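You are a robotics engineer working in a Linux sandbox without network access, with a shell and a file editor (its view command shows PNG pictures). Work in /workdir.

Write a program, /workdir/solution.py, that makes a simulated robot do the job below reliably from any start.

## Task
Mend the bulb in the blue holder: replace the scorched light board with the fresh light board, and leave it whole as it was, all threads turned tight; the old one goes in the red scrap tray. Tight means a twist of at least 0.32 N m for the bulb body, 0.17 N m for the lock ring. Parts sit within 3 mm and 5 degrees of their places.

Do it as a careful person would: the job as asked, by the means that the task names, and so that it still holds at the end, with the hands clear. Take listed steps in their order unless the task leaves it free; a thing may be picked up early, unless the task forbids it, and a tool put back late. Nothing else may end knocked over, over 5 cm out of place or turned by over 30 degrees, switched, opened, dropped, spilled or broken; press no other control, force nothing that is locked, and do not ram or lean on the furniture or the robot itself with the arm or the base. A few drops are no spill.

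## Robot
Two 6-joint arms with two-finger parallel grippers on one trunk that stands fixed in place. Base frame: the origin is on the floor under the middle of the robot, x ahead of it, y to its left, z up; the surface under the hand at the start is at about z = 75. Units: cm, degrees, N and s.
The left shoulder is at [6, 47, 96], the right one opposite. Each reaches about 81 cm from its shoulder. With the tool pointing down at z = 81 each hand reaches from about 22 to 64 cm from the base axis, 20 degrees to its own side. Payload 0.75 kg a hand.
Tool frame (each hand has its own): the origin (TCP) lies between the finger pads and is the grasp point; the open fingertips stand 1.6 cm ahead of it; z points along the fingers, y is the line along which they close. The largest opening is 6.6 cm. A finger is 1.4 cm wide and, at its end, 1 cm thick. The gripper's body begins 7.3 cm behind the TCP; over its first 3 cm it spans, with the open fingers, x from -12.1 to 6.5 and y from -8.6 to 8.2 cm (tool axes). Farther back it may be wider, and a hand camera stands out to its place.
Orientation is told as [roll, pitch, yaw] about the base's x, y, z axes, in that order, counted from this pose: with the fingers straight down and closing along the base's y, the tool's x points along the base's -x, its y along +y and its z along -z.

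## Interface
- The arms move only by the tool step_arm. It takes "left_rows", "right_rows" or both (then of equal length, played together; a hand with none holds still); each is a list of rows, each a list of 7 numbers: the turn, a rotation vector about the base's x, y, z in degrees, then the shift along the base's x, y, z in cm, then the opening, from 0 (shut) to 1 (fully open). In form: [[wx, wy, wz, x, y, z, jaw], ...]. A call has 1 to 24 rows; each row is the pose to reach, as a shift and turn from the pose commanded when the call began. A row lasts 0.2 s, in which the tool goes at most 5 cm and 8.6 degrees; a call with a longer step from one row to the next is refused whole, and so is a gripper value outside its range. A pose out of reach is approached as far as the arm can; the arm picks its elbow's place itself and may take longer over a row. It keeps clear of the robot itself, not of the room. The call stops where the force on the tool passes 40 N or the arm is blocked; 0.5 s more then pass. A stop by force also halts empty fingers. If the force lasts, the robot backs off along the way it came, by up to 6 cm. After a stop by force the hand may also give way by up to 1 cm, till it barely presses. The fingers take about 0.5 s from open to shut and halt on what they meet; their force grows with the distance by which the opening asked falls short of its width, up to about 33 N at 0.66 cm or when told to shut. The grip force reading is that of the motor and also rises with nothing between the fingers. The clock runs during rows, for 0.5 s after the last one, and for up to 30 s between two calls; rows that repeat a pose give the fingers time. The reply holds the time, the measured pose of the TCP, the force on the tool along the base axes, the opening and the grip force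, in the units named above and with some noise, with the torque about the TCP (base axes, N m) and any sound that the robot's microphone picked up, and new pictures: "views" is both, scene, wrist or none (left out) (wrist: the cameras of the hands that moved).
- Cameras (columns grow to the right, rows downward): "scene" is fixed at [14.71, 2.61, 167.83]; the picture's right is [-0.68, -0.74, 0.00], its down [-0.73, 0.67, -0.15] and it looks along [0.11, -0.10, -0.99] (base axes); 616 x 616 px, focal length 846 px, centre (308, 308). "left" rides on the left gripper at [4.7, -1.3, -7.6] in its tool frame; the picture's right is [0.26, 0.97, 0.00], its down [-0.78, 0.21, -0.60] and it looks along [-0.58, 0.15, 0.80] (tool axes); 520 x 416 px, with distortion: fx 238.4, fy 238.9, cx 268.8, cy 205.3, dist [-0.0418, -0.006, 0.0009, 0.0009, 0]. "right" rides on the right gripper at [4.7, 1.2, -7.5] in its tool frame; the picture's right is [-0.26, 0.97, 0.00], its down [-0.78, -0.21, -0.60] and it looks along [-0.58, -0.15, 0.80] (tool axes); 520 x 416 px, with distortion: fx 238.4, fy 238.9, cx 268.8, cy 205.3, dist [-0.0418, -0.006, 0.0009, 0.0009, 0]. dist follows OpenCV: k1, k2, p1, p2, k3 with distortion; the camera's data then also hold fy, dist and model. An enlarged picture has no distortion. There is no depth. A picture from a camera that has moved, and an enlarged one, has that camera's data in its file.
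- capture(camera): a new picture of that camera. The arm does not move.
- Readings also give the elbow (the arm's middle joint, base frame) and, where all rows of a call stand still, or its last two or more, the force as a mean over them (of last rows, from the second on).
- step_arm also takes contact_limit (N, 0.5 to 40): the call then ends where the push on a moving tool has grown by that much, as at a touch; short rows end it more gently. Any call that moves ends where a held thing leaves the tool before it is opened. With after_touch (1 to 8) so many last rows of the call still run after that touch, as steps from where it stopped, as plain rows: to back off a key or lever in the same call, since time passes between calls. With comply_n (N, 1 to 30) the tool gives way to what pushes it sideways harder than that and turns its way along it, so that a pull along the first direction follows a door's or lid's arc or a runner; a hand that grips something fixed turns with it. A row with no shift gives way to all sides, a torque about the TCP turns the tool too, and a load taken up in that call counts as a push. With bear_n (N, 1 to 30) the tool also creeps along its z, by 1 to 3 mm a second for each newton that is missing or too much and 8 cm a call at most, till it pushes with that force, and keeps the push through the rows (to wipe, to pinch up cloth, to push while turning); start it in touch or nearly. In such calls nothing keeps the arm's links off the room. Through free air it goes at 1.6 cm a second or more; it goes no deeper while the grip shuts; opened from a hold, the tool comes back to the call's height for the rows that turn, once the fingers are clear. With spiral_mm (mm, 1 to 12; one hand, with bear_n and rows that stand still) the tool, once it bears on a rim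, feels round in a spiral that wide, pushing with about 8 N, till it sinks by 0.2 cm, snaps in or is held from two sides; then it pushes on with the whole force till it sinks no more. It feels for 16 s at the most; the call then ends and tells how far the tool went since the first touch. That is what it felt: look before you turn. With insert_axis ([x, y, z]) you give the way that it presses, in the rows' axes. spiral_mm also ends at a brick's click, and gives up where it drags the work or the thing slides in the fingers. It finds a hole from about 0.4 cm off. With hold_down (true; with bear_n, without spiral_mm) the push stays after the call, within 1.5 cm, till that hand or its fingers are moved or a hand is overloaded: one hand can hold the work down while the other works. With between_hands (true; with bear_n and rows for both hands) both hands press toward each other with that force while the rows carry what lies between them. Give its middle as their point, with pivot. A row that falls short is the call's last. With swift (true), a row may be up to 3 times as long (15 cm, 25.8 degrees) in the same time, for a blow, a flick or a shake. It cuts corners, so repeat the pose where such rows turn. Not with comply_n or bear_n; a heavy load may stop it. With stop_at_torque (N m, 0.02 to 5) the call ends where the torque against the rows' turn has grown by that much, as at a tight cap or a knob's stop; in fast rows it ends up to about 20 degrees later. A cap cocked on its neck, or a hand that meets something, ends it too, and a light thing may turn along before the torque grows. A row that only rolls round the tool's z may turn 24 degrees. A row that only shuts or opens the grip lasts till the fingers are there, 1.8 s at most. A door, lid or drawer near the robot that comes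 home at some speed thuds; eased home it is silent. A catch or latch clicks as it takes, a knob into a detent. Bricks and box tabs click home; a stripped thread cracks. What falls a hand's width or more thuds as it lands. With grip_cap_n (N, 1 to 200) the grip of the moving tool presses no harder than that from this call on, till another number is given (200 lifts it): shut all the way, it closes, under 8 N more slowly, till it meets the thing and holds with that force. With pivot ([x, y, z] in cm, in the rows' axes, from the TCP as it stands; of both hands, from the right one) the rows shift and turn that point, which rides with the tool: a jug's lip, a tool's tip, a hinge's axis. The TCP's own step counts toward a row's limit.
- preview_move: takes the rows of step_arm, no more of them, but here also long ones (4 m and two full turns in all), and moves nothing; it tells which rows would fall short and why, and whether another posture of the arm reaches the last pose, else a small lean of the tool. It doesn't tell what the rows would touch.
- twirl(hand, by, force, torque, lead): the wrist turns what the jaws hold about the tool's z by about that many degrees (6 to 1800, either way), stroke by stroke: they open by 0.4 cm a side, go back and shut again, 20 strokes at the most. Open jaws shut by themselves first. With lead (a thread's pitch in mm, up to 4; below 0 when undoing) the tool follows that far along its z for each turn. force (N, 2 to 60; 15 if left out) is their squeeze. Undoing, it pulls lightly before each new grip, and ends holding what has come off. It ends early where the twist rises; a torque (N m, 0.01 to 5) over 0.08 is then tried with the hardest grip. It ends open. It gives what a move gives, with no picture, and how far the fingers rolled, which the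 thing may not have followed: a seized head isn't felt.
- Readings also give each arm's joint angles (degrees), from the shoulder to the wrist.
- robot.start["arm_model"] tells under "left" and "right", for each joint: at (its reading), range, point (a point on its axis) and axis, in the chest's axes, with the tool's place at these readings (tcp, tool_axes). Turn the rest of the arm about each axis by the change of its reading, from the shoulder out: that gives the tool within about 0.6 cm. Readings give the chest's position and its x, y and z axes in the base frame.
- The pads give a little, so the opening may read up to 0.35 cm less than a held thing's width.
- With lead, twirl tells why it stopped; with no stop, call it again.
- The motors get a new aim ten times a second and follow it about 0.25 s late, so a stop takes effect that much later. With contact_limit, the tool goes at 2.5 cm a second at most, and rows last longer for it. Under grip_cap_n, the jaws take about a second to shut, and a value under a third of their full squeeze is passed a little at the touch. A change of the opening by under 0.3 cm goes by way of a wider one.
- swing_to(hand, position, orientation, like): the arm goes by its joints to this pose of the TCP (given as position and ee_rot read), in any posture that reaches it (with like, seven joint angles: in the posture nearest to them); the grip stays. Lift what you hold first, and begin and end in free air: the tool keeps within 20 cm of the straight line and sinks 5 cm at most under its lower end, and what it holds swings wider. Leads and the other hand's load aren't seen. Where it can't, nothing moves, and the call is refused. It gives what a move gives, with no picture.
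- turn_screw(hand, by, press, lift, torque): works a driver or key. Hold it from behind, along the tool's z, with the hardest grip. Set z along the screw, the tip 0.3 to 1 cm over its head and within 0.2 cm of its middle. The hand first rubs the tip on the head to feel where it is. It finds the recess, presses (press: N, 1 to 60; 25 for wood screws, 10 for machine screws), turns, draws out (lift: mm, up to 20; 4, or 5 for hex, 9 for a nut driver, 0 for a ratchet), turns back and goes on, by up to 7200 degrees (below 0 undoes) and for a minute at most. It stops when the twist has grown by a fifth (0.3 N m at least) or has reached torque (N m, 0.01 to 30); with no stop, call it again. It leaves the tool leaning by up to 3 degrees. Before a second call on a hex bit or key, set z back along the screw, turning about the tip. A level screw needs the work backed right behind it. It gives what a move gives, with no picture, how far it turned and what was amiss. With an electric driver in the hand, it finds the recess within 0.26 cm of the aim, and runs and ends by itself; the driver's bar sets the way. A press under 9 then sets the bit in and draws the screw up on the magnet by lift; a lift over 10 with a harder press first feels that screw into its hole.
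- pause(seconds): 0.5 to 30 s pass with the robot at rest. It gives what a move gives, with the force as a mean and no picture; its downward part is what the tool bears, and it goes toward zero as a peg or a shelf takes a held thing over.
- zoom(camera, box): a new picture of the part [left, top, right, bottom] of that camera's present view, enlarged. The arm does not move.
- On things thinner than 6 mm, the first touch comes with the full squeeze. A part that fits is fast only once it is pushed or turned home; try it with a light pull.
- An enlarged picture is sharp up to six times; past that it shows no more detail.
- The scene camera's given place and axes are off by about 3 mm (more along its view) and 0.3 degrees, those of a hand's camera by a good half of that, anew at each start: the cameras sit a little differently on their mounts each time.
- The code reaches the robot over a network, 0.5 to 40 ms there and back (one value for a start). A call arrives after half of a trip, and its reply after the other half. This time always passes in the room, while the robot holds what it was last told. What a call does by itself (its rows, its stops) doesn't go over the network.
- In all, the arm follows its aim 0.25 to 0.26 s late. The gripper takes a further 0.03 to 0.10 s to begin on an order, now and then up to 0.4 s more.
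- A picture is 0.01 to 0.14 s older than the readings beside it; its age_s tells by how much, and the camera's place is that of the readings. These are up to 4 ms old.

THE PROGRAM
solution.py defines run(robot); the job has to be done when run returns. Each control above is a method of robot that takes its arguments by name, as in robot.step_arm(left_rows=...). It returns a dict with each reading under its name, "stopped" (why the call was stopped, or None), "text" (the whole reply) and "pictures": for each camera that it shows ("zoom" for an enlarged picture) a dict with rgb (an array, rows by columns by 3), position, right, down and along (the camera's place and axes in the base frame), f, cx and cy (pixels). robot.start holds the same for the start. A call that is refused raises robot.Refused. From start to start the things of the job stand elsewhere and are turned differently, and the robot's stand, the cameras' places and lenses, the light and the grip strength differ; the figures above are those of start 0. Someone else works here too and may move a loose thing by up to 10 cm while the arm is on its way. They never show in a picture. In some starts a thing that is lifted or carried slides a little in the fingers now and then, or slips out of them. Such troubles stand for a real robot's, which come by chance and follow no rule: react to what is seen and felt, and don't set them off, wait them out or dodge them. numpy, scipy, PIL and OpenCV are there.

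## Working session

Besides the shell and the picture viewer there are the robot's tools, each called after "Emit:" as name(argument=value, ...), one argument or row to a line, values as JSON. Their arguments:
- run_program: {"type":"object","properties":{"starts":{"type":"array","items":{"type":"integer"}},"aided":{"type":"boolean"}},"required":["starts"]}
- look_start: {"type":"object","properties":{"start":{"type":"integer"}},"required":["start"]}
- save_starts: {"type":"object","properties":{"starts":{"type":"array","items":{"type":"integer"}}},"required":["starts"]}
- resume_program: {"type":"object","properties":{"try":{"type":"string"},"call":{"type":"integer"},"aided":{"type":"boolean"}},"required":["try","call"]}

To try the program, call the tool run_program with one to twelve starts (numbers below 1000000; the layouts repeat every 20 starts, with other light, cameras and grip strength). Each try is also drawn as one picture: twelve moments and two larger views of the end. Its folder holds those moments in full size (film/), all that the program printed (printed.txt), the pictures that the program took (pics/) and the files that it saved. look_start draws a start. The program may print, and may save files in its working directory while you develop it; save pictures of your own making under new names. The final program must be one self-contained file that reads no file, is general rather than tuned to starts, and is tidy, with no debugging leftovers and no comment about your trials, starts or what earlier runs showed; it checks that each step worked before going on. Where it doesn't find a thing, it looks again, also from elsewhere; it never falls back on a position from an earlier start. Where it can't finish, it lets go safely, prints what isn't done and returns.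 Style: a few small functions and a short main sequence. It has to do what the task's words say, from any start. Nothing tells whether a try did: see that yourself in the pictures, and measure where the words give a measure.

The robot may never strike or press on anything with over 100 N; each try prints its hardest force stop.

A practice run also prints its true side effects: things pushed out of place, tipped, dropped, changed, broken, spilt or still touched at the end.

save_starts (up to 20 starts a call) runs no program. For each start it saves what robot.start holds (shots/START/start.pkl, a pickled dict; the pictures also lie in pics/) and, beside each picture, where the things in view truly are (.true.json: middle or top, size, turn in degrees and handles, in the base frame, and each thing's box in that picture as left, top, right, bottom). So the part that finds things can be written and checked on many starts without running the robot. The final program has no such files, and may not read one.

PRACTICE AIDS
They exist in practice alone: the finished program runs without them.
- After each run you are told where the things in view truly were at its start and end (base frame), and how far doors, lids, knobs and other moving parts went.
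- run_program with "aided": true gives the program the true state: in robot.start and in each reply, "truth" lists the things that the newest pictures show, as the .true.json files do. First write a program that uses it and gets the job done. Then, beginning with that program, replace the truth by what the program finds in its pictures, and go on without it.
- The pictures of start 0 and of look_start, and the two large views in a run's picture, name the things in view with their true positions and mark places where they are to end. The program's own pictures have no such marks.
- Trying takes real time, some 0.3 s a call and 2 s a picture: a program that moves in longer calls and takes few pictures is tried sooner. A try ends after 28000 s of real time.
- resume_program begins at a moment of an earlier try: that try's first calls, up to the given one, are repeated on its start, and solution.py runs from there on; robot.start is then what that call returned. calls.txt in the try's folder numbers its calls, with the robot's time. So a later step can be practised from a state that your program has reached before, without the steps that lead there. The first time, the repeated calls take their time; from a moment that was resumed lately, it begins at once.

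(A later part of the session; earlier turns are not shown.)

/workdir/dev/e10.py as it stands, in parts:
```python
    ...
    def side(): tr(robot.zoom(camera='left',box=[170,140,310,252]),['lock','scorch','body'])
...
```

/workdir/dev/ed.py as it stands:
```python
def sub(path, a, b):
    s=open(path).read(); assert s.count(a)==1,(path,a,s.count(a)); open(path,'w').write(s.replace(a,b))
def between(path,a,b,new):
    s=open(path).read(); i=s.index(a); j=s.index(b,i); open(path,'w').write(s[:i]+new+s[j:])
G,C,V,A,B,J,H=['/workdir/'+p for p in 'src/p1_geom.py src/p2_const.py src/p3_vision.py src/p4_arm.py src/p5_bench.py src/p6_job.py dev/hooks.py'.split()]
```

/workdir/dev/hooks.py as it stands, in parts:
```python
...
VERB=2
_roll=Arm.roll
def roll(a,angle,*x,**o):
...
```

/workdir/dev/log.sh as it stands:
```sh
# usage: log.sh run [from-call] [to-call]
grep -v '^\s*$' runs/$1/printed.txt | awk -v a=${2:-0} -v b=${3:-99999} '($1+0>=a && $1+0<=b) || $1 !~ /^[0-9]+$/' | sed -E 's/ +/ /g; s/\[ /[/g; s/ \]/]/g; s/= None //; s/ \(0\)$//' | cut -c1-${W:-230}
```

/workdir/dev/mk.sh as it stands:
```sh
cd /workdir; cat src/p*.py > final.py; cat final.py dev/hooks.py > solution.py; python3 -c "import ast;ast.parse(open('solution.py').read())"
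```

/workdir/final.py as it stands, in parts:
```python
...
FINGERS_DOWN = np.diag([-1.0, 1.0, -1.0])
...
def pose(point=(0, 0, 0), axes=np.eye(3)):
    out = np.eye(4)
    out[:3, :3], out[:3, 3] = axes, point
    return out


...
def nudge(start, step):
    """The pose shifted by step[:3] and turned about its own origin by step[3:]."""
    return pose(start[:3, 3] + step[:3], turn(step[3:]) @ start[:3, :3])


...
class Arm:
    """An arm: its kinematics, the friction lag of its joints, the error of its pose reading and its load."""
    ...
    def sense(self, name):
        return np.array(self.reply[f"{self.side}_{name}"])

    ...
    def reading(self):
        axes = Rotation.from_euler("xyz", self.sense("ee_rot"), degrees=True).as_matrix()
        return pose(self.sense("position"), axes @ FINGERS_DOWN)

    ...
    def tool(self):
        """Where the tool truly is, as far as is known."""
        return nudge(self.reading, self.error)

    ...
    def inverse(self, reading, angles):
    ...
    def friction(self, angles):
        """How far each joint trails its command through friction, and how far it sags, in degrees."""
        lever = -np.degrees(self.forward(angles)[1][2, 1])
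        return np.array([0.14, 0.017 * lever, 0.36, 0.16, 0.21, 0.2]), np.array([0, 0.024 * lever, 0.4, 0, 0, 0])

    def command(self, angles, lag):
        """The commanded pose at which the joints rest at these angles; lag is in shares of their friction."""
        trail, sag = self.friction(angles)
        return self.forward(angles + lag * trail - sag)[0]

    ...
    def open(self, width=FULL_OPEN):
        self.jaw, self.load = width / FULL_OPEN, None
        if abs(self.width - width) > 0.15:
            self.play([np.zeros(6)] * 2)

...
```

```bash
cd /workdir; W=300 sh dev/log.sh 025_start6 0 347 | grep -v 'realign\|< set_down\|< fetch\|> search\|< search'
```

```text
 0 0 > find_holder 
 10 8 < find_holder [46.03 -4.54 84.4] t0.0 yaw -0.2
 13 8 < locate fresh board = [45.47 -20.48 75.35] t0.3 [0.96 1.] TRUE [45.5 -20.4 75.02] t0 y-33.0
 16 8 < locate scrap tray = [44.1 11.45 75.33] t0.8 [0.88] TRUE [43.9 11.6 75.] t0 y-75.0
 16 8 > calibrate left
 18 16 cal fit [-0.01 -0.01 -0.01 -0.38 0.66 1.54] [0.74 1. 0.43]
 20 17 cal fit [-0.02 -0. 0. -0.39 0.57 1.44] [0.74 1. 0.45]
 23 20 cal fit [0.18 0.65 0.17 3.26 -0.75 1.6] [0.38 0.64]
 23 20 cal fit [0.09 0.16 -0.75 -1.59 1.04 -0.01] [0.99 0. 0.99]
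 26 23 cal fit [0.05 -0.17 0.25 -0.14 -1.31 -0.1] [0.78 0.27 0.96]
 32 29 < calibrate = True error [-0.13 -0.32 0.49 -1.57 -0.29 -1.49] mount [0.06 0.09 0.04 -0.09 0.2 0.04]
 32 29 > calibrate right
 50 52 < calibrate = True error [-0.11 0.48 -0.09 0.36 -1.94 -2.75] mount [-0.25 0.12 0.17 -0.07 0.1 0.02]
 50 52 > feel_height right
 58 61 creep [89.35 10 0.15] False 0.27:-2 0.27:5 0.25:12 | tool [45.87 -4.57 90.25] t3.0 tw4 F[6.9 3.7 11.6] Mz0.00 w0.01 
 59 62 < feel_height error [-0.11 0.48 -0.09 0.36 -1.94 -2.75]
 59 62 > take_off right dome
 67 68 settle 0.08 (-9 -13 3|0.1) (13 -23 0|0.2) (-2 -16 -7|0.4) (6 -3 3|0.4)
 68 69 < take_hold right = True tool [45.98 -4.55 86.28] t0.8 tw4 F[4.6 5.8 -0.3] Mz0.03 w5.81 TRUE [46. -4.5 84.5] t0 y-90.0
 69 70 HEARD pop
 72 72 creep [86.98 25 0.15] True 6.77:-4 6.80:-3 6.89:-2 7.12:-3 | tool [45.96 -4.6 87.12] t0.9 tw3 F[-0.8 0.1 -3.1] Mz0.03 w5.81 TRUE [45.9 -4.6 85.3] t0 y-90.0
 73 74 > park right [right]
 73 74 < free_spot [right] = [39.03 -13.04 75.] room 4.7 stretch [-33.9]
 76 78 > set_down right [39.03 -13.04 75.] 185.79
 77 78 < check_load right = True held [0.03 -0.01 0.01 -0.19 3.21 -0.] [0.85] -> [39.07 -13.01 80.67] t2.1 TRUE [39. -13.1 80.5] t0 y44.0
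 83 85 creep [76.26] False 7.33:6 7.28:9 7.26:10 7.23:13 | tool [39.34 -12.81 77.23] t3.0 tw146 F[-2.6 -2.2 13.3] Mz0.00 w5.76 TRUE [39.3 -12.9 75.] t0 y42.0
 85 88 > take_off right lock ring
 93 98 settle 0.08 (-7 -13 6|0.6) (16 3 17|0.4) (3 9 -4|0.3)
 94 99 < take_hold right = True tool [46.05 -4.65 86.44] t0.3 tw-156 F[2.6 1.8 5.9] Mz0.00 w5.07 TRUE [46. -4.5 84.2] t0 y-90.0
 95 101 roll -20 tool [46.1 -4.65 86.44] t0.3 tw-138 F[-10.5 -10.7 0.2] Mz-0.20 w5.07 aimtilt 1.3 TRUE [46. -4.5 84.2] t0 y-72.0 (0) 
 96 105 roll -300 tool [45.99 -4.55 86.55] t0.4 tw163 F[-9.7 -9.7 -0.8] Mz-0.07 w5.07 aimtilt 1.5 TRUE [46. -4.5 84.3] t0 y-130.0 (0) 
101 113 settle 0.08 (-1 6 2|0.8) (1 14 16|0.5) (-2 3 -10|0.3)
102 114 < take_hold right = True tool [46.09 -4.54 86.62] t0.2 tw-157 F[6.1 5.8 7.9] Mz0.00 w5.08 TRUE [46. -4.5 84.3] t0 y-130.0
103 116 roll -20 tool [46.09 -4.54 86.63] t0.1 tw-137 F[1.3 1.5 5.6] Mz-0.03 w5.08 aimtilt 1.2 TRUE [46. -4.5 84.3] t0 y-111.0 (0) 
104 121 roll -300 tool [46.13 -4.52 86.73] t0.3 tw163 F[6. 6.5 8.1] Mz-0.06 w5.08 aimtilt 1.5 TRUE [46. -4.5 84.4] t0 y-170.0 (0) 
109 128 settle 0.08 (-8 -18 -78|0.6) (-35 15 -20|0.3) (-7 4 3|0.2)
110 129 < take_hold right = True tool [46.07 -4.57 86.64] t0.6 tw-156 F[5.8 5.9 -0.2] Mz-0.01 w5.00 TRUE [46. -4.5 84.4] t0 y-170.0
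111 131 roll -20 tool [46.07 -4.58 86.65] t0.6 tw-137 F[14.6 13. -0.1] Mz-0.05 w5.00 aimtilt 2.4 TRUE [46. -4.5 84.4] t0 y-151.0 (0) 
112 136 roll -300 tool [45.81 -4.57 87.16] t0.6 tw164 F[-0.9 -1.5 -3.2] Mz-0.02 w5.00 aimtilt 2.5 TRUE [45.7 -4.5 85.] t1 y149.0 (0) 
114 137 creep [87.86 10 0.15] True 7.63:-1 7.83:-4 | tool [45.9 -4.47 87.83] t0.7 tw164 F[-4.3 -3.8 -4.2] Mz0.00 w5.00 TRUE [45.8 -4.5 85.6] t1 y149.0
115 138 > park right [right]
115 138 < free_spot [right] = [37.03 -20.54 75.] room 4.5 stretch [-52.9]
119 145 > set_down right [37.03 -20.54 75.] 30.45
120 145 < check_load right = True held [-0.08 0. -0.01 0.18 0.54 -0.] [0.5 0.62] -> [36.99 -20.56 81.02] t0.8 TRUE [36.9 -20.7 81.] t1 y-26.0
126 152 creep [76.59] False 7.22:3 7.19:8 7.18:10 7.16:14 | tool [36.74 -20.38 77.16] t0.7 tw-5 F[-1.4 -1.7 13.5] Mz0.10 w5.00 TRUE [36.7 -20.5 75.] t1 y-25.0
128 155 > take_off right scorched board
136 164 settle 0.08 (-1 11 1|0.2) (4 15 14|0.4) (-2 8 0|0.3)
137 165 grip moved [-0.04 0.13 0.07 0.14 -0.14 0.1] lag [1.71 1. -1. 0.94 -0.57 0.16]
137 165 < take_hold right = True tool [46.01 -4.49 86.17] t0.5 tw4 F[-9.2 -9.9 0.] Mz-0.03 w1.14 TRUE [46. -4.5 83.92] t0 y-90.0
140 168 HEARD pop
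145 171 creep [86.87 25 0.15] True 6.16:2 6.17:-1 6.15:1 6.16:0 6.61:-2 6.68:-2 6.69:-1 6.81:-1 | tool [45.85 -4.66 86.81] t0.3 tw4 F[-4.9 -4.5 -0.9] Mz0.02 w1.14 TRUE [45.8 -4.7 84.62] t1 y-90.0
146 173 > scrap 
146 173 > park right [left right]
146 173 < free_spot [left right] = [37.53 1.96 75.] room 4.5 stretch [-12.3, -3.3]
149 177 > set_down right [37.53 1.96 75.] 137.21
150 177 < check_load right = True held [0.02 -0.03 -0.01 -0.09 0.92 -0.] [0.55 0.96] -> [37.58 2.18 80.74] t0.4 TRUE [37.5 2.2 80.62] t0 y1.0
159 186 creep [76.54] False 7.53:2 7.27:4 7.26:5 7.26:6 7.25:8 7.24:11 7.22:13 | tool [37.59 1.88 77.22] t1.3 tw85 F[-1.4 -1.7 12.6] Mz0.03 w1.14 TRUE [37.5 1.9 75.02] t0 y-1.0
161 189 > fetch left scorched board
169 204 < locate scorched board = [37.66 2.06 75.26] t0.8 [0.94 0.99] TRUE [37.5 1.9 75.02] t0 y-1.0
171 205 < locate scorched board = [37.62 2.02 75.24] t1.0 [0.85 0.99] TRUE [37.5 1.9 75.02] t0 y-1.0
175 209 creep [77.39] True 7.72:3 7.28:3 | tool [37.63 2.04 77.28] t0.2 tw-118 F[-2.5 4.3 2.6] Mz-0.03 w2.79 
181 216 < locate scrap tray = [43.95 11.65 75.22] t0.8 [0.9] TRUE [43.9 11.6 75.] t0 y-75.0
181 216 > set_down left [43.95 11.65 75.40] -173.02
182 216 < check_load left = True held [-0.04 -0.04 -0.16 -0.47 0.97 0.] [0.71 0.99] -> [43.89 11.41 85.29] t1.2 TRUE [43.9 11.4 84.82] t0 y0.0
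189 224 creep [76.79] False 7.73:3 7.72:4 7.70:9 7.70:11 7.69:14 | tool [44.41 11.56 77.69] t0.9 tw-129 F[-8.1 6.9 13.9] Mz0.04 w1.12 TRUE [44.3 11.5 75.42] t0 y1.0
192 227 < locate scorched board = [44.3 11.53 75.67] t0.3 [0.83 0.97] TRUE [44.4 11.5 75.42] t0 y1.0
192 227 > press_in fresh board 0.80
192 227 > fetch right fresh board
198 238 < locate fresh board = [45.41 -20.23 75.01] t0.5 [0.88 1.] TRUE [45.5 -20.4 75.02] t0 y-33.0
201 240 < locate fresh board = [45.46 -20.27 74.95] t0.4 [0.85 0.99] TRUE [45.5 -20.4 75.02] t0 y-33.0
204 242 settle 0.1 (-11 9 1|0.1) (-12 5 -1|0.4) (-1 0 1|0.1)
206 245 creep [77.10] True 7.09:2 | tool [45.23 -20.32 77.09] t0.4 tw4 F[-1.4 0. 2.3] Mz-0.01 w2.82 
211 252 < check_load right = True held [-0.19 -0.03 -0.14 0.24 1.11 -0.] [0.55 0.94] -> [45.65 -4.75 86.26] t0.4 TRUE [45.6 -4.7 86.22] t1 y-21.0
214 253 < check_load right = True held [-0.2 -0.04 -0.12 0.48 0.93 0.] [0.6 0.99] -> [46.02 -4.43 86.01] t0.4 TRUE [45.9 -4.5 86.02] t1 y-20.0
219 257 settle 0.06 (-1 13 40|0.3) (-1 12 -7|0.3) (-15 -8 -12|0.4) (-3 -1 3|0.3)
226 262 HEARD snap
226 262 creep [85.55 16 0.15 snap] False 6.76:-1 6.76:-0 6.76:-0 6.79:-2 7.03:-1 6.20:0 6.04:3 | tool [45.85 -4.66 86.04] t1.6 tw4 F[11.1 11.8 3.2] Mz-0.02 w1.12 TRUE [45.9 -4.5 84.02] t2 y-20.0
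232 266 < on_bulb right = [46.02 -4.55 84.] t0.2 fit [-0.01 -0.01 0.05 -0.12 0.2 0.] [0.81 0.84] TRUE [46. -4.5 83.92] t0 y-20.0
232 266 > screw_on 
232 266 > fetch right lock ring
235 270 < locate lock ring = [36.72 -20.29 74.87] t0.6 [0.6 0.61] TRUE [36.7 -20.5 75.] t0 y-25.0
237 272 < locate lock ring = [36.73 -20.31 74.93] t0.3 [0.59 0.65] TRUE [36.7 -20.5 75.] t0 y-25.0
241 275 settle 0.1 (9 1 17|0.2) (22 7 4|0.2) (17 5 8|0.2) (-1 -8 6|0.2)
244 278 creep [77.13] True 7.32:4 7.17:3 | tool [36.91 -20.35 77.17] t0.7 tw-5 F[1.5 2.3 2.7] Mz0.05 w6.61 
245 280 grip moved [-0.12 -0.07 -0.19 0.01 0.36 0.2] lag [-0.46 1. 0.61 1.19 -1.38 -0.91]
250 287 < check_load right = True held [0.11 -0.02 -0.28 0.48 1.72 0.] [0.5 0.52] -> [46.01 -4.77 87.9] t4.1 TRUE [46. -4.8 87.8] t3 y140.0
253 288 < check_load right = True held [0.12 -0.02 -0.3 0.49 2.4 -0.] [0.51 0.53] -> [46.2 -4.42 86.22] t3.0 TRUE [46.1 -4.5 86.] t1 y141.0
258 292 settle 0.06 (-6 -41 -66|0.8) (-6 -4 16|0.2) (8 10 15|0.5) (4 5 12|0.3)
268 299 creep [85.89 8 0.15] False 6.51:1 6.51:2 6.51:-4 6.53:-0 6.51:4 6.52:4 6.53:3 6.53:6 6.53:4 6.51:11 | tool [46.03 -4.56 86.51] t1.5 tw154 F[6.1 5.2 10.6] Mz-0.03 w5.05 TRUE [46. -4.5 84.5] t0 y141.0
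269 301 roll 30 tool [46.01 -4.56 86.51] t1.5 tw124 F[-0.1 0.8 7.4] Mz0.03 w5.05 aimtilt 1.6 TRUE [46. -4.5 84.5] t0 y111.0 (0) 
269 301 > tighten right
277 308 settle 0.08 (-11 31 99|1.7) (13 -2 -6|0.5) (18 -2 -34|0.3) (13 1 33|0.4) (-20 -21 -35|1.1) (4 9 -18|0.1)
278 310 < take_hold right = True tool [45.99 -4.62 86.86] t0.5 tw164 F[7.2 8. 9.3] Mz-0.02 w5.05 TRUE [46. -4.5 84.5] t0 y111.0
280 316 roll 300 tool [46.11 -4.66 86.66] t0.3 tw-136 F[-10.3 -10.5 6.8] Mz0.03 w5.05 aimtilt 0.4 TRUE [46. -4.5 84.3] t0 y171.0 (0) 
286 324 STOP stopped in row 17 (right hand): the force on the tool passed its limit at 58 N (the readings ar
287 326 STOP stopped in row 3 (right hand): the force on the tool passed its limit at 40 N (the readings are
288 327 STOP stopped in row 4 (right hand): the force on the tool passed its limit at 52 N (the readings are
289 328 STOP stopped in row 4 (right hand): the force on the tool passed its limit at 40 N (the readings are
290 329 STOP stopped in row 3 (right hand): the force on the tool passed its limit at 40 N (the readings are
294 333 settle 0.08 (-327 116 141|17.9) (-333 111 131|16.4) (-339 112 121|15.7) (-335 111 124|15.9) (-19 -27 -145|1.6) (-3 15 37|0.6) (-4 1 -26|0.7) (11 7 1|0.4)
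295 335 < take_hold right = True tool [45.93 -4.64 86.5] t0.2 tw164 F[-4. -3.7 3.] Mz0.03 w5.08 TRUE [46. -4.5 84.3] t0 y159.0
297 341 roll 279 tool [46.21 -4.71 86.33] t1.8 tw-114 F[4.8 3.9 11.7] Mz0.02 w5.09 aimtilt 1.5 TRUE [46. -4.5 84.2] t0 y-120.0 (0) 
311 357 settle 0.08 (-39 -4 -206|1.4) (-10 17 35|0.1) (5 7 30|0.5) (-11 -10 14|0.3) (-12 -12 -17|0.4) (1 -2 -7|0.3)
312 358 < take_hold right = True tool [46.05 -4.59 86.42] t0.6 tw163 F[8.7 8.9 -0.3] Mz0.06 w5.03 TRUE [46. -4.5 84.2] t0 y-168.0
320 365 roll 8 tool [45.99 -4.56 86.42] t1.4 tw108 F[-7.3 -6.6 -8.9] Mz0.24 w5.03 aimtilt 1.6 TRUE [46. -4.5 84.2] t0 y139.0 (0) 
321 365 roll 2 tool [45.99 -4.57 86.42] t1.5 tw106 F[1.6 1.7 -3.] Mz0.33 w5.04 aimtilt 1.6 TRUE [46. -4.5 84.2] t0 y137.0 (0) 
322 366 roll 2 tool [46. -4.56 86.42] t1.4 tw104 F[-6.1 -7.5 -6.4] Mz0.30 w5.04 aimtilt 1.6 TRUE [46. -4.5 84.2] t0 y134.0 (0) 
323 367 roll 2 tool [45.99 -4.54 86.44] t1.4 tw102 F[-7.3 -9.7 -7.9] Mz0.36 w5.04 aimtilt 1.9 TRUE [46. -4.5 84.2] t0 y132.0 (0) 
324 368 roll 2 tool [46. -4.55 86.41] t1.6 tw99 F[15.2 14.5 -0.1] Mz0.34 w5.04 aimtilt 1.8 TRUE [46. -4.5 84.2] t0 y130.0 (0) 
325 368 roll 2 tool [45.99 -4.54 86.42] t1.5 tw97 F[-2. -2.4 -5.1] Mz0.37 w5.04 aimtilt 1.8 TRUE [46. -4.5 84.2] t0 y128.0 (0) 
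326 369 roll 2 tool [45.99 -4.54 86.43] t1.6 tw94 F[-3. -2.8 -5.6] Mz0.36 w5.03 aimtilt 1.9 TRUE [46. -4.5 84.2] t0 y125.0 (0) 
327 370 roll 2 tool [45.96 -4.51 86.46] t1.6 tw93 F[-7.1 -7.9 -9.1] Mz0.52 w5.03 aimtilt 2.1 TRUE [46. -4.5 84.2] t0 y125.0 (0) 
328 370 roll 2 tool [45.96 -4.47 86.48] t1.7 tw92 F[7.4 6.5 -0.1] Mz0.77 w5.03 aimtilt 2.1 TRUE [46. -4.5 84.2] t0 y125.0 (0) 
328 370 < tighten = True 
333 374 < on_bulb right = [46.08 -4.58 84.22] t1.9 fit [0.05 -0.05 0.02 -1.55 1.11 -0.] [0.65 0.66] TRUE [46. -4.5 84.2] t0 y125.0
333 374 > press_in dome 0.70
333 374 > fetch right dome
337 378 < locate dome = [39.35 -12.82 74.96] t1.1 [0.94] TRUE [39.3 -12.9 75.] t0 y42.0
339 379 < locate dome = [39.38 -12.81 74.98] t1.8 [0.77] TRUE [39.3 -12.9 75.] t0 y42.0
342 382 creep [76.83] True 6.89:2 | tool [39.29 -12.82 76.89] t0.1 tw145 F[0.9 1.8 1.6] Mz0.05 w6.60 
343 384 grip moved [-0.15 -0.12 -0.27 -0.35 0.47 0.1] lag [-1.91 1.19 0.54 0.25 -0.25 -1.48]
```

```bash
cd /workdir; python3 - <<'E'
exec(open('/workdir/dev/ed.py').read())
sub(H,"_roll=Arm.roll","""_play=Arm.play
TR=open('trace.txt','w')
def play(a,steps,**o):
    if not hasattr(a,'cmd'): a.cmd=pose(a.reading[:3,3]+(0,0,0),FINGERS_DOWN)
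    r=_play(a,steps,**o); a.cmd=nudge(a.cmd,steps[-1])
    q=a.joints
    if not r: a.cmd=a.command(q,a.lag)
    off=a.inverse(a.cmd,q)-q; tr,sg=a.friction(q)
    print(G['n'],a.side[0],sys._getframe(1).f_code.co_name,len(steps),'step',steps[-1],'tool',a.tool[:3,3],'q',q,'lag',a.lag,'abs',(off+sg)/tr,'F',a.sense('ft_force'),'w',a.width,file=TR); TR.flush()
    return r
Arm.play=play
_roll=Arm.roll""")
E
sh dev/mk.sh
```

```text
(no output)
```

Emit:
run_program(
  starts=[6],
  aided=true,
)

```text
start 6: the program ran to its end; ended at 599 s after 611 calls; force stops 3, the hardest at 48 N; side effects: none; picture: runs/026_start6/film.png
truly, at the start (base frame, cm): fresh light board middle [45.5, -20.4, 76.1], turned -33.0 degrees; milky dome middle [46.0, -4.5, 86.6], turned -90.0 degrees; red scrap tray top [43.9, 11.6, 75.4], turned -75.0 degrees; red scrap tray middle [43.9, 11.6, 76.1], turned -75.0 degrees; spring stand iron plug middle [63.7, -14.0, 80.1], turned 90.0 degrees; short stand iron plug middle [63.7, -8.0, 80.1], turned 90.0 degrees; iron strip switch middle [63.6, -2.5, 78.1], turned to -12.0 degrees (shut -12.0, open 12.0)
truly, at the end (base frame, cm): bulb body middle [46.0, -4.5, 80.8], turned -90.0 degrees; fresh light board middle [46.0, -4.5, 85.0], turned -13.0 degrees; lock ring middle [46.0, -4.5, 85.2], turned 145.0 degrees; milky dome middle [38.6, -13.5, 77.1], turned 50.0 degrees; scorched light board middle [47.2, 10.1, 76.5], turned 1.0 degrees; red scrap tray top [46.8, 10.2, 75.4], turned -77.0 degrees
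truly, parts that move: iron strip switch turns from -12 (shut) to 12 (open) degrees: -12 at the start, -12 to -12 on the way, -12 at the end
= None [47.91 -6.58 74.94] t0.1 [0.08 0.27] TRUE [46.  -4.5 84.5] t0 y145.0 (0)
593   578   < locate  lock ring = None [ 51.98 -29.84  74.89] t1.1 [0.12 0.03] TRUE [46.  -4.5 84.5] t0 y145.0 (-1)
594   578   < locate  lock ring = None [ 56.71 -18.85  75.  ] t0.2 [0.21 0.2 ] TRUE [46.  -4.5 84.5] t0 y145.0 (-2)
595   578   < locate  lock ring = None [44.03 -2.59 75.2 ] t0.9 [0.11 0.28] TRUE [46.  -4.5 84.5] t0 y145.0 (0)
598   584   < locate  lock ring = [47.1  10.17 74.37] t0.4  [0.09 0.63] TRUE [46.  -4.5 84.5] t0 y145.0 (-1)
598   584  < search = [47.1  10.17 74.37] t0.4 
598   584  > fetch  left lock ring
601   587   < locate  lock ring = [47.21 10.12 74.38] t0.5  [0.1 0.7] TRUE [46.  -4.5 84.5] t0 y145.0 (-4)
603   588   < locate  lock ring = [47.31 10.12 74.42] t0.8  [0.12 0.65] TRUE [46.  -4.5 84.5] t0 y145.0 (-6)
609   593   creep [76.62] False 7.27:7 7.26:9 7.26:12 7.29:13 | tool [47.73  9.6  77.29] t1.7 tw22 F[-3.1  1.9 12.8] Mz0.16 w6.62 
609   593  < fetch = False 
Stopped: the lock ring can't be picked up. Not done: screw the ring tight; press the dome on.
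611   599 END
```

```bash
cd /workdir; ls; ls runs | tail -5; wc -l src/*.py dev/hooks.py; cat src/p1_geom.py src/p2_const.py src/p4_arm.py
```

```text
dev
final.py
old
pics
runs
shots
solution.py
src
start0
023_start0
023_start6
024_start0
025_start6
026_start6
   86 src/p1_geom.py
   69 src/p2_const.py
  221 src/p3_vision.py
  243 src/p4_arm.py
  224 src/p5_bench.py
  214 src/p6_job.py
  109 dev/hooks.py
 1166 total
from dataclasses import dataclass

import cv2
import numpy as np
from scipy import ndimage
from scipy.optimize import least_squares
from scipy.spatial import cKDTree
from scipy.spatial.transform import Rotation

# ---------------------------------------------------------------- poses (4 x 4; cm and degrees)

FINGERS_DOWN = np.diag([-1.0, 1.0, -1.0])


def turn(rotvec):
    return Rotation.from_rotvec(np.array(rotvec, float), degrees=True).as_matrix()


def rotvec(matrix):
    return Rotation.from_matrix(matrix[:3, :3]).as_rotvec(degrees=True)


def pose(point=(0, 0, 0), axes=np.eye(3)):
    out = np.eye(4)
    out[:3, :3], out[:3, 3] = axes, point
    return out


def lift(height):
    return pose((0, 0, height))


def standing(point, yaw=0.0):
    return pose(point, turn((0, 0, yaw)))


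def upright(point, yaw):
    """A tool pose with the fingers straight down."""
    return standing(point, yaw) @ pose(axes=FINGERS_DOWN)


def nudge(start, step):
    """The pose shifted by step[:3] and turned about its own origin by step[3:]."""
    return pose(start[:3, 3] + step[:3], turn(step[3:]) @ start[:3, :3])


def gap(start, goal):
    """The step that nudges start to goal."""
    return np.r_[goal[:3, 3] - start[:3, 3], rotvec(goal[:3, :3] @ start[:3, :3].T)]


def place(frame, points):
    return np.asarray(points, float) @ frame[:3, :3].T + frame[:3, 3]


def heading(tool):
    """The yaw of a tool pose."""
    return np.degrees(np.arctan2(-tool[0, 1], tool[1, 1]))


def tilt(frame):
    return np.degrees(np.arccos(min(1.0, abs(frame[2, 2]))))


def wrap(angle):
    return (angle + 180) % 360 - 180


def length(vector):
    return float(np.linalg.norm(vector))


def lathe(*profile):
    """Points on the circles (radius, height) of a turned shape."""
    angles = np.radians(np.arange(0, 360, 7.5))
    return np.array([(r * np.cos(a), r * np.sin(a), z) for r, z in profile for a in angles])


def block(xs, ys, zs):
    return np.array([(x, y, z) for x in xs for y in ys for z in zs], float)


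def sheet(centre, half, height, pitch=0.25):
    """A level grid of points round a centre."""
    xs, ys = (c + np.arange(-h, h + pitch / 2, pitch) for c, h in zip(centre, half))
    return np.stack(np.broadcast_arrays(xs[:, None], ys[None, :], float(height)), -1)


# ---------------------------------------------------------------- the things and the hand

TABLE = 75.0
RIM = 84.4                   # height of the bulb body's rim; the holder's frame has its origin there
PITCH = 0.15                 # of the lock ring's thread
THREAD = 0.3                 # its length
TIGHT = 0.58                 # N m as read: enough for the ring and for the body, which takes the same twist
TRIES = 5

EDGE_MIN = 5                 # weakest colour step that counts as an edge
WOOD, BLUE, RED = (1, 0, -1), (-0.6, 0, 0.6), (1, -0.5, -0.5)


@dataclass(eq=False)
class Part:
    """A loose thing; its frame has the origin in the middle of its underside."""
    name: str
    model: list              # (convex shape, tint) pairs, the nearest to the camera first
    seat: float = 0.0        # height of its underside over the rim, when it is fitted
    width: float = 0.0       # where it is gripped
    grasp: float = 0.0       # height of the TCP over its underside
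    opening: float = 0.0     # of the fingers, to pass round it

    @property
    def points(self):
        return np.vstack([shape for shape, _ in self.model])

    @property
    def in_hand(self):
        """Its frame in the tool's, when it is held as meant."""
        return pose((0, 0, self.grasp), FINGERS_DOWN)


CAP = [(2.95 * np.cos(a), 1.55 + 2.65 * np.sin(a)) for a in np.radians(np.arange(0, 91, 7.5))]
BOARD = [(lathe((0.62, 0.15), (0.62, 2.08)), None), (lathe((2.57, 0), (2.57, 0.15)), None)]
DOME = Part("dome", [(lathe((2.92, 0), *CAP), None)], 0.05, 5.85, 1.85, 6.6)
RING = Part("lock ring", [(lathe((2.16, 1.35)), None), (lathe((2.57, 0), (2.57, 1.35)), None)], -0.2, 5.08, 2.2, 6.6)
OLD = Part("scorched board", BOARD, -0.45, 1.13, 2.15, 2.8)
FRESH = Part("fresh board", BOARD, -0.45, 1.13, 2.15, 2.8)
TRAY = Part("scrap tray", [(block((-5.5, 5.5), (-4.5, 4.5), (1.0, 2.2)), RED)])
TRAY_FLOOR = 0.4

BODY = [(1.8, -4.0), (2.89, -0.45), (2.89, 0.0)]
BASE = [(lathe((2.9, -7.8), (2.9, -7.5)), BLUE), (block((-4.51, 4.51), (-4.51, 4.51), (-9.4, -7.8)), WOOD)]
WHOLE_BULB = [(lathe(*BODY, (2.92, DOME.seat), *[(r, z + DOME.seat) for r, z in CAP]), None)] + BASE
BULB_TOP = RIM + DOME.seat + CAP[-1][1]
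POST_TOP = RIM + OLD.seat + 2.15

FULL_OPEN = 6.6
TIP = 1.6                    # of the fingers, ahead of the TCP
HAND = np.vstack([block(np.linspace(-3.6, 3.6, 5), np.linspace(-8.6, 8.6, 11), (-7.3,)),
                  block((5, 6.5), (-3, -1.5, 0, 1.5, 3), (-7.3,)),
                  block(np.linspace(-12.1, -5, 5), (-4, -2, 0, 2, 4), (-7.3,))])
CHEST = 15.5                 # how far the robot's chest stands out
MAX_LEAN = 9.0               # of the tool, to reach a thing
JOINTS = [0, 1, 3, 4, 5, 6]  # the arm's real joints among the seven readings


def fingers(width):
    """The two fingers as convex bodies in the tool's frame."""
    return [np.vstack([block((-0.6, 0.6), (0, 0.6), (TIP,)), block((-0.9, 0.9), (0,), (-5.5,)),
                       block((-3, 3), (1.6, 4), (-5.5,))]) * (1, side, 1) + (0, side * width / 2, 0)
            for side in (-1, 1)]


class Trouble(Exception):
    """A step that can't be finished."""


# ---------------------------------------------------------------- the scene camera and the arms

class SceneCamera:
    def __init__(self, robot):
        self.robot, self.lens = robot, View(robot.start["pictures"]["scene"])

    def look(self, points):
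        return View(self.robot.zoom(camera="scene", box=zoom_box(self.lens, points))["pictures"]["zoom"])


class Arm:
    """An arm: its kinematics, the friction lag of its joints, the error of its pose reading and its load."""

    def __init__(self, robot, side):
        start, model = robot.start, robot.start["arm_model"][side]
        chest = pose(start["chest position"], np.transpose(start["chest axes"]))
        self.robot, self.side, self.reply = robot, side, start
        self.zero = np.array(model["at"])[JOINTS]
        self.pivots = place(chest, model["point"])[JOINTS]
        self.axes = np.array([chest[:3, :3] @ model["axis"][j] / length(model["axis"][j]) for j in JOINTS])
        self.home = chest @ pose(model["tcp"], Rotation.from_matrix(np.transpose(model["tool_axes"])).as_matrix())
        self.shoulder, elbow, wrist = self.pivots[[1, 2, 4]]
        self.reach = length(elbow - self.shoulder) + length(wrist - elbow) - 1.0
        self.wrist = place(np.linalg.inv(self.home), wrist)
        self.lens = View(start["pictures"][side])
        self.mount = np.linalg.inv(self.home) @ self.lens.camera
        self.aim = FINGERS_DOWN          # the commanded tool axes
        self.lag, self.error, self.jaw = np.zeros(6), np.zeros(6), 1.0
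        self.load, self.held, self.sounds, self.calibrated = None, None, "", False

    def sense(self, name):
        return np.array(self.reply[f"{self.side}_{name}"])

    @property
    def reading(self):
        axes = Rotation.from_euler("xyz", self.sense("ee_rot"), degrees=True).as_matrix()
        return pose(self.sense("position"), axes @ FINGERS_DOWN)

    @property
    def tool(self):
        """Where the tool truly is, as far as is known."""
        return nudge(self.reading, self.error)

    @property
    def width(self):
        return float(self.sense("gripper_width"))

    @property
    def twist(self):
        """The tool's yaw from the arm's own plane, which the last joint sets."""
        return self.sense("joint angles")[-1] * np.sign(self.axes[-1, 2])

    @property
    def joints(self):
        """The joint readings, refined by the finer pose reading."""
        angles = self.sense("joint angles")[JOINTS]
        tool, jacobian = self.forward(angles)
        weights = np.repeat([3.0, 1.0], 3)
        system = np.vstack([jacobian * weights[:, None], np.eye(6)])
        return angles + np.linalg.lstsq(system, np.r_[gap(tool, self.reading) * weights, np.zeros(6)], rcond=None)[0]

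    def forward(self, angles):
        """The tool's pose as it would be read at these joint angles, and the Jacobian."""
        chain, axes, pivots = np.eye(4), [], []
        for axis, pivot, angle in zip(self.axes, self.pivots, angles - self.zero):
            axes.append(chain[:3, :3] @ axis)
            pivots.append(place(chain, pivot))
            spin = turn(axis * angle)
            chain = chain @ pose(pivot - spin @ pivot, spin)
        tool = chain @ self.home
        return tool, np.vstack([np.radians(np.cross(axes, tool[:3, 3] - pivots).T), np.transpose(axes)])

    def inverse(self, reading, angles):
        for _ in range(12):
            tool, jacobian = self.forward(angles)
            miss = gap(tool, reading)
            if length(miss) < 0.002:
                break
            step = np.linalg.solve(jacobian.T @ jacobian + 1e-5 * np.eye(6), jacobian.T @ miss)
            angles = angles + step / max(1.0, np.abs(step).max() / 15)
            angles[2] = max(angles[2], 14.0)
        return angles

    def bearing(self, point):
        return np.degrees(np.arctan2(point[1] - self.shoulder[1], point[0] - self.shoulder[0]))

    def over(self, point, twist):
        return upright(point, self.bearing(point) + twist)

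    def within_reach(self, goal, pivot=0.0):
        """The pose, leaning no more than it must about the point so far ahead of the TCP."""
        ahead = lift(pivot)
        axis = turn((0, 0, self.bearing(goal[:3, 3]))) @ (0, -1, 0)
        for lean in np.arange(0, 45, 0.5):
            leaning = nudge(goal @ ahead, np.r_[0, 0, 0, axis * lean]) @ np.linalg.inv(ahead)
            if length(place(nudge(leaning, -self.error), self.wrist) - self.shoulder) < self.reach:
                break
        return leaning

    def stretch(self, points, height):
        """About how many degrees the tool must lean to reach points (x, y); below 0 there is reach to spare."""
        wrists = np.asarray(points)[..., :2] - self.shoulder[:2] + place(nudge(upright((0, 0, 0), 0), -self.error),
                                                                         self.wrist)[:2]
        rise = height - self.wrist[2] - self.shoulder[2]
        return np.degrees((np.linalg.norm(wrists, axis=-1) - np.sqrt(self.reach ** 2 - rise ** 2)) / -self.wrist[2])

    def friction(self, angles):
        """How far each joint trails its command through friction, and how far it sags, in degrees."""
        lever = -np.degrees(self.forward(angles)[1][2, 1])
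        return np.array([0.14, 0.017 * lever, 0.36, 0.16, 0.21, 0.2]), np.array([0, 0.024 * lever, 0.4, 0, 0, 0])

    def command(self, angles, lag):
        """The commanded pose at which the joints rest at these angles; lag is in shares of their friction."""
        trail, sag = self.friction(angles)
        return self.forward(angles + lag * trail - sag)[0]

    def play(self, steps, **options):
        """Send rows, given as steps from the commanded pose; tells whether they all ran."""
        rows = [[float(v) for v in (*step[3:], *step[:3], self.jaw)] for step in steps]
        self.reply = self.robot.step_arm(**{self.side + "_rows": rows}, **options)
        self.sounds += self.reply.get("heard") or ""
        self.aim = turn(steps[-1][3:]) @ self.aim
        if "measured" in (self.reply["stopped"] or ""):
            self.aim, self.lag = self.reading[:3, :3], np.divide(*self.friction(self.joints)[::-1])
        elif self.reply["stopped"] or "out of reach" in self.reply["text"]:
            self.aim = self.command(self.joints, self.lag)[:3, :3]
        return not self.reply["stopped"]

    def shift(self, step, pace=2.5, **options):
        """Move by a step in a straight line, pace cm a row, taking up each joint's lag on the way."""
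        step = np.r_[step, np.zeros(6 - len(step))]
        count = int(np.clip(np.ceil(max(length(step[:3]) / pace, length(step[3:]) / 5)), 1, 23))
        first = angles = turned = self.joints
        origin, base = self.forward(first)[0], self.command(first, self.lag)
        lag, way, steps = self.lag, np.zeros(6), []
        for share in np.arange(1, count + 1) / count:
            angles = self.inverse(nudge(origin, step * share), angles)
            going = np.abs(angles - turned) > (0.03, 0.05, 0.08, 0.12, 0.12, 0.3)
            way = np.where(going, np.sign(angles - turned), way)
            lag = np.where(going & (way * lag < 1), way, lag)
            turned = np.where(going, angles, turned)
            steps.append(gap(base, self.command(angles, lag)))
        self.lag = lag
        done = self.play([steps[0] / 2] * (length(steps[0][:3]) > 3.5) + steps, **options)
        last = self.joints
        moved = np.abs(last - first) > (0.1, 0.2, 0.25, 0.3, 0.35, 0.3)
        way = np.where(np.abs(last - first) < 3, np.sign(last - first), way)
        if done:
            self.lag = np.where(moved, way, np.clip(lag + (angles - last) / self.friction(last)[0], -2, 2))
        return done

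    def way_to(self, goal):
        return gap(self.reading, nudge(self.within_reach(goal), -self.error))

    def move(self, goal, pace=2.5, **options):
        return self.shift(self.way_to(goal), pace, **options)

    def settle(self, goal, within=0.1, pace=2.0):
        """Move to a pose and correct until the tool rests within so many cm of it, sideways."""
        for attempt in range(16):
            miss, allowed = self.way_to(goal), within * (1 + attempt / 10)
            if length(miss[:2]) < allowed and abs(miss[2]) < 1.5 * allowed and length(miss[3:]) < 0.4 + 4 * allowed:
                return
            self.shift(miss * (1 if length(miss[:3]) > 0.5 else 0.75), pace)

    def roll(self, angle, rise=0.0, pace=20.0, **options):
        """Turn the last joint alone, clockwise as seen from behind the hand."""
        count = int(np.clip(np.ceil(abs(angle) / pace), 1, 24))
        self.lag[5] = -np.sign(angle * self.axes[-1, 2])
        return self.play([np.r_[0, 0, rise, self.aim[:, 2] * angle] * (k + 1) / count for k in range(count)], **options)

    def travel(self, goal, height):
        """Go to a pose by way of a height that is clear of everything."""
        if self.tool[2, 3] < height - 0.7:
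            self.move(lift(height - self.tool[2, 3]) @ self.tool)
        spin = self.twist - wrap(heading(goal) - self.bearing(goal[:3, 3]))
        if abs(spin) > 25:
            self.roll(spin)
        self.move(lift(max(0.0, height - goal[2, 3])) @ goal)
        if goal[2, 3] < height - 0.7:
            self.move(goal)

    def creep(self, height, force=12.0, step=0.2, until=None):
        """Go up or down to a height in short steps; tells whether it got there before that force or sound came."""
        way, self.sounds = np.sign(height - self.tool[2, 3]), ""
        for _ in range(int(abs(height - self.tool[2, 3]) / step) + 8):
            left = (height - self.tool[2, 3]) * way
            if left < 0.07:
                return True
            free = self.shift((0, 0, way * min(left, step))) and -way * self.sense("ft_force")[2] < force
            if not free or until and until in self.sounds:
                break
        return False

    def lower(self, goal, gently=0.8):
        """Go down to a pose, the last of the way gently; tells whether the tool got there without pressing."""
        self.move(lift(gently) @ goal, 0.4, contact_limit=22)
        return self.creep(goal[2, 3])

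    def open(self, width=FULL_OPEN):
        self.jaw, self.load = width / FULL_OPEN, None
        if abs(self.width - width) > 0.15:
            self.play([np.zeros(6)] * 2)

    def grip(self, part, point, force=20):
        """Shut the fingers on a part that stands at this point; tells whether they hold it."""
        self.jaw, self.load = 0.0, part
        self.play([np.zeros(6)] * 2, grip_cap_n=force)
        offset = gap(part.in_hand, np.linalg.inv(self.tool) @ standing(point, heading(self.tool)))
        self.held = nudge(part.in_hand, offset * (1, 0, 1, 0, 1, 0))
        return self.holds(part)

    def holds(self, part):
        if self.load and abs(self.width - self.load.width) > 0.45:
            self.load = None
        return self.load is part

    def look(self, points, past_load=True):
        """An enlarged picture of these points from the hand's camera, placed where it truly is."""
        self.lens.camera = self.tool @ self.mount
        view = View(self.robot.zoom(camera=self.side, box=zoom_box(self.lens, points))["pictures"]["zoom"])
        view.camera = self.mount
        carried = [place(self.held, self.load.points * 1.08)] if self.load and past_load else []
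        view.blind = view.mask(fingers(self.width) + carried)
        view.camera = self.tool @ self.mount
        return view

    def check_load(self):
        """See how the load now sits in the fingers; tells whether it is still there."""
        if not (self.load and self.holds(self.load)):
            return False
        view = self.look(around(self.tool @ self.held, 4.0), past_load=False)
        view.camera = self.mount
        held, shares = fit(view, self.load.model, self.held, (0.2, 0.06, 0.2, 1, 3, 0.01), 0.6)
        if shares[-1] > 0.4:
            self.held = held
        return True

    def carrying(self, frame):
        """The tool's pose that brings the load to a frame."""
        return frame @ np.linalg.inv(self.held)
```

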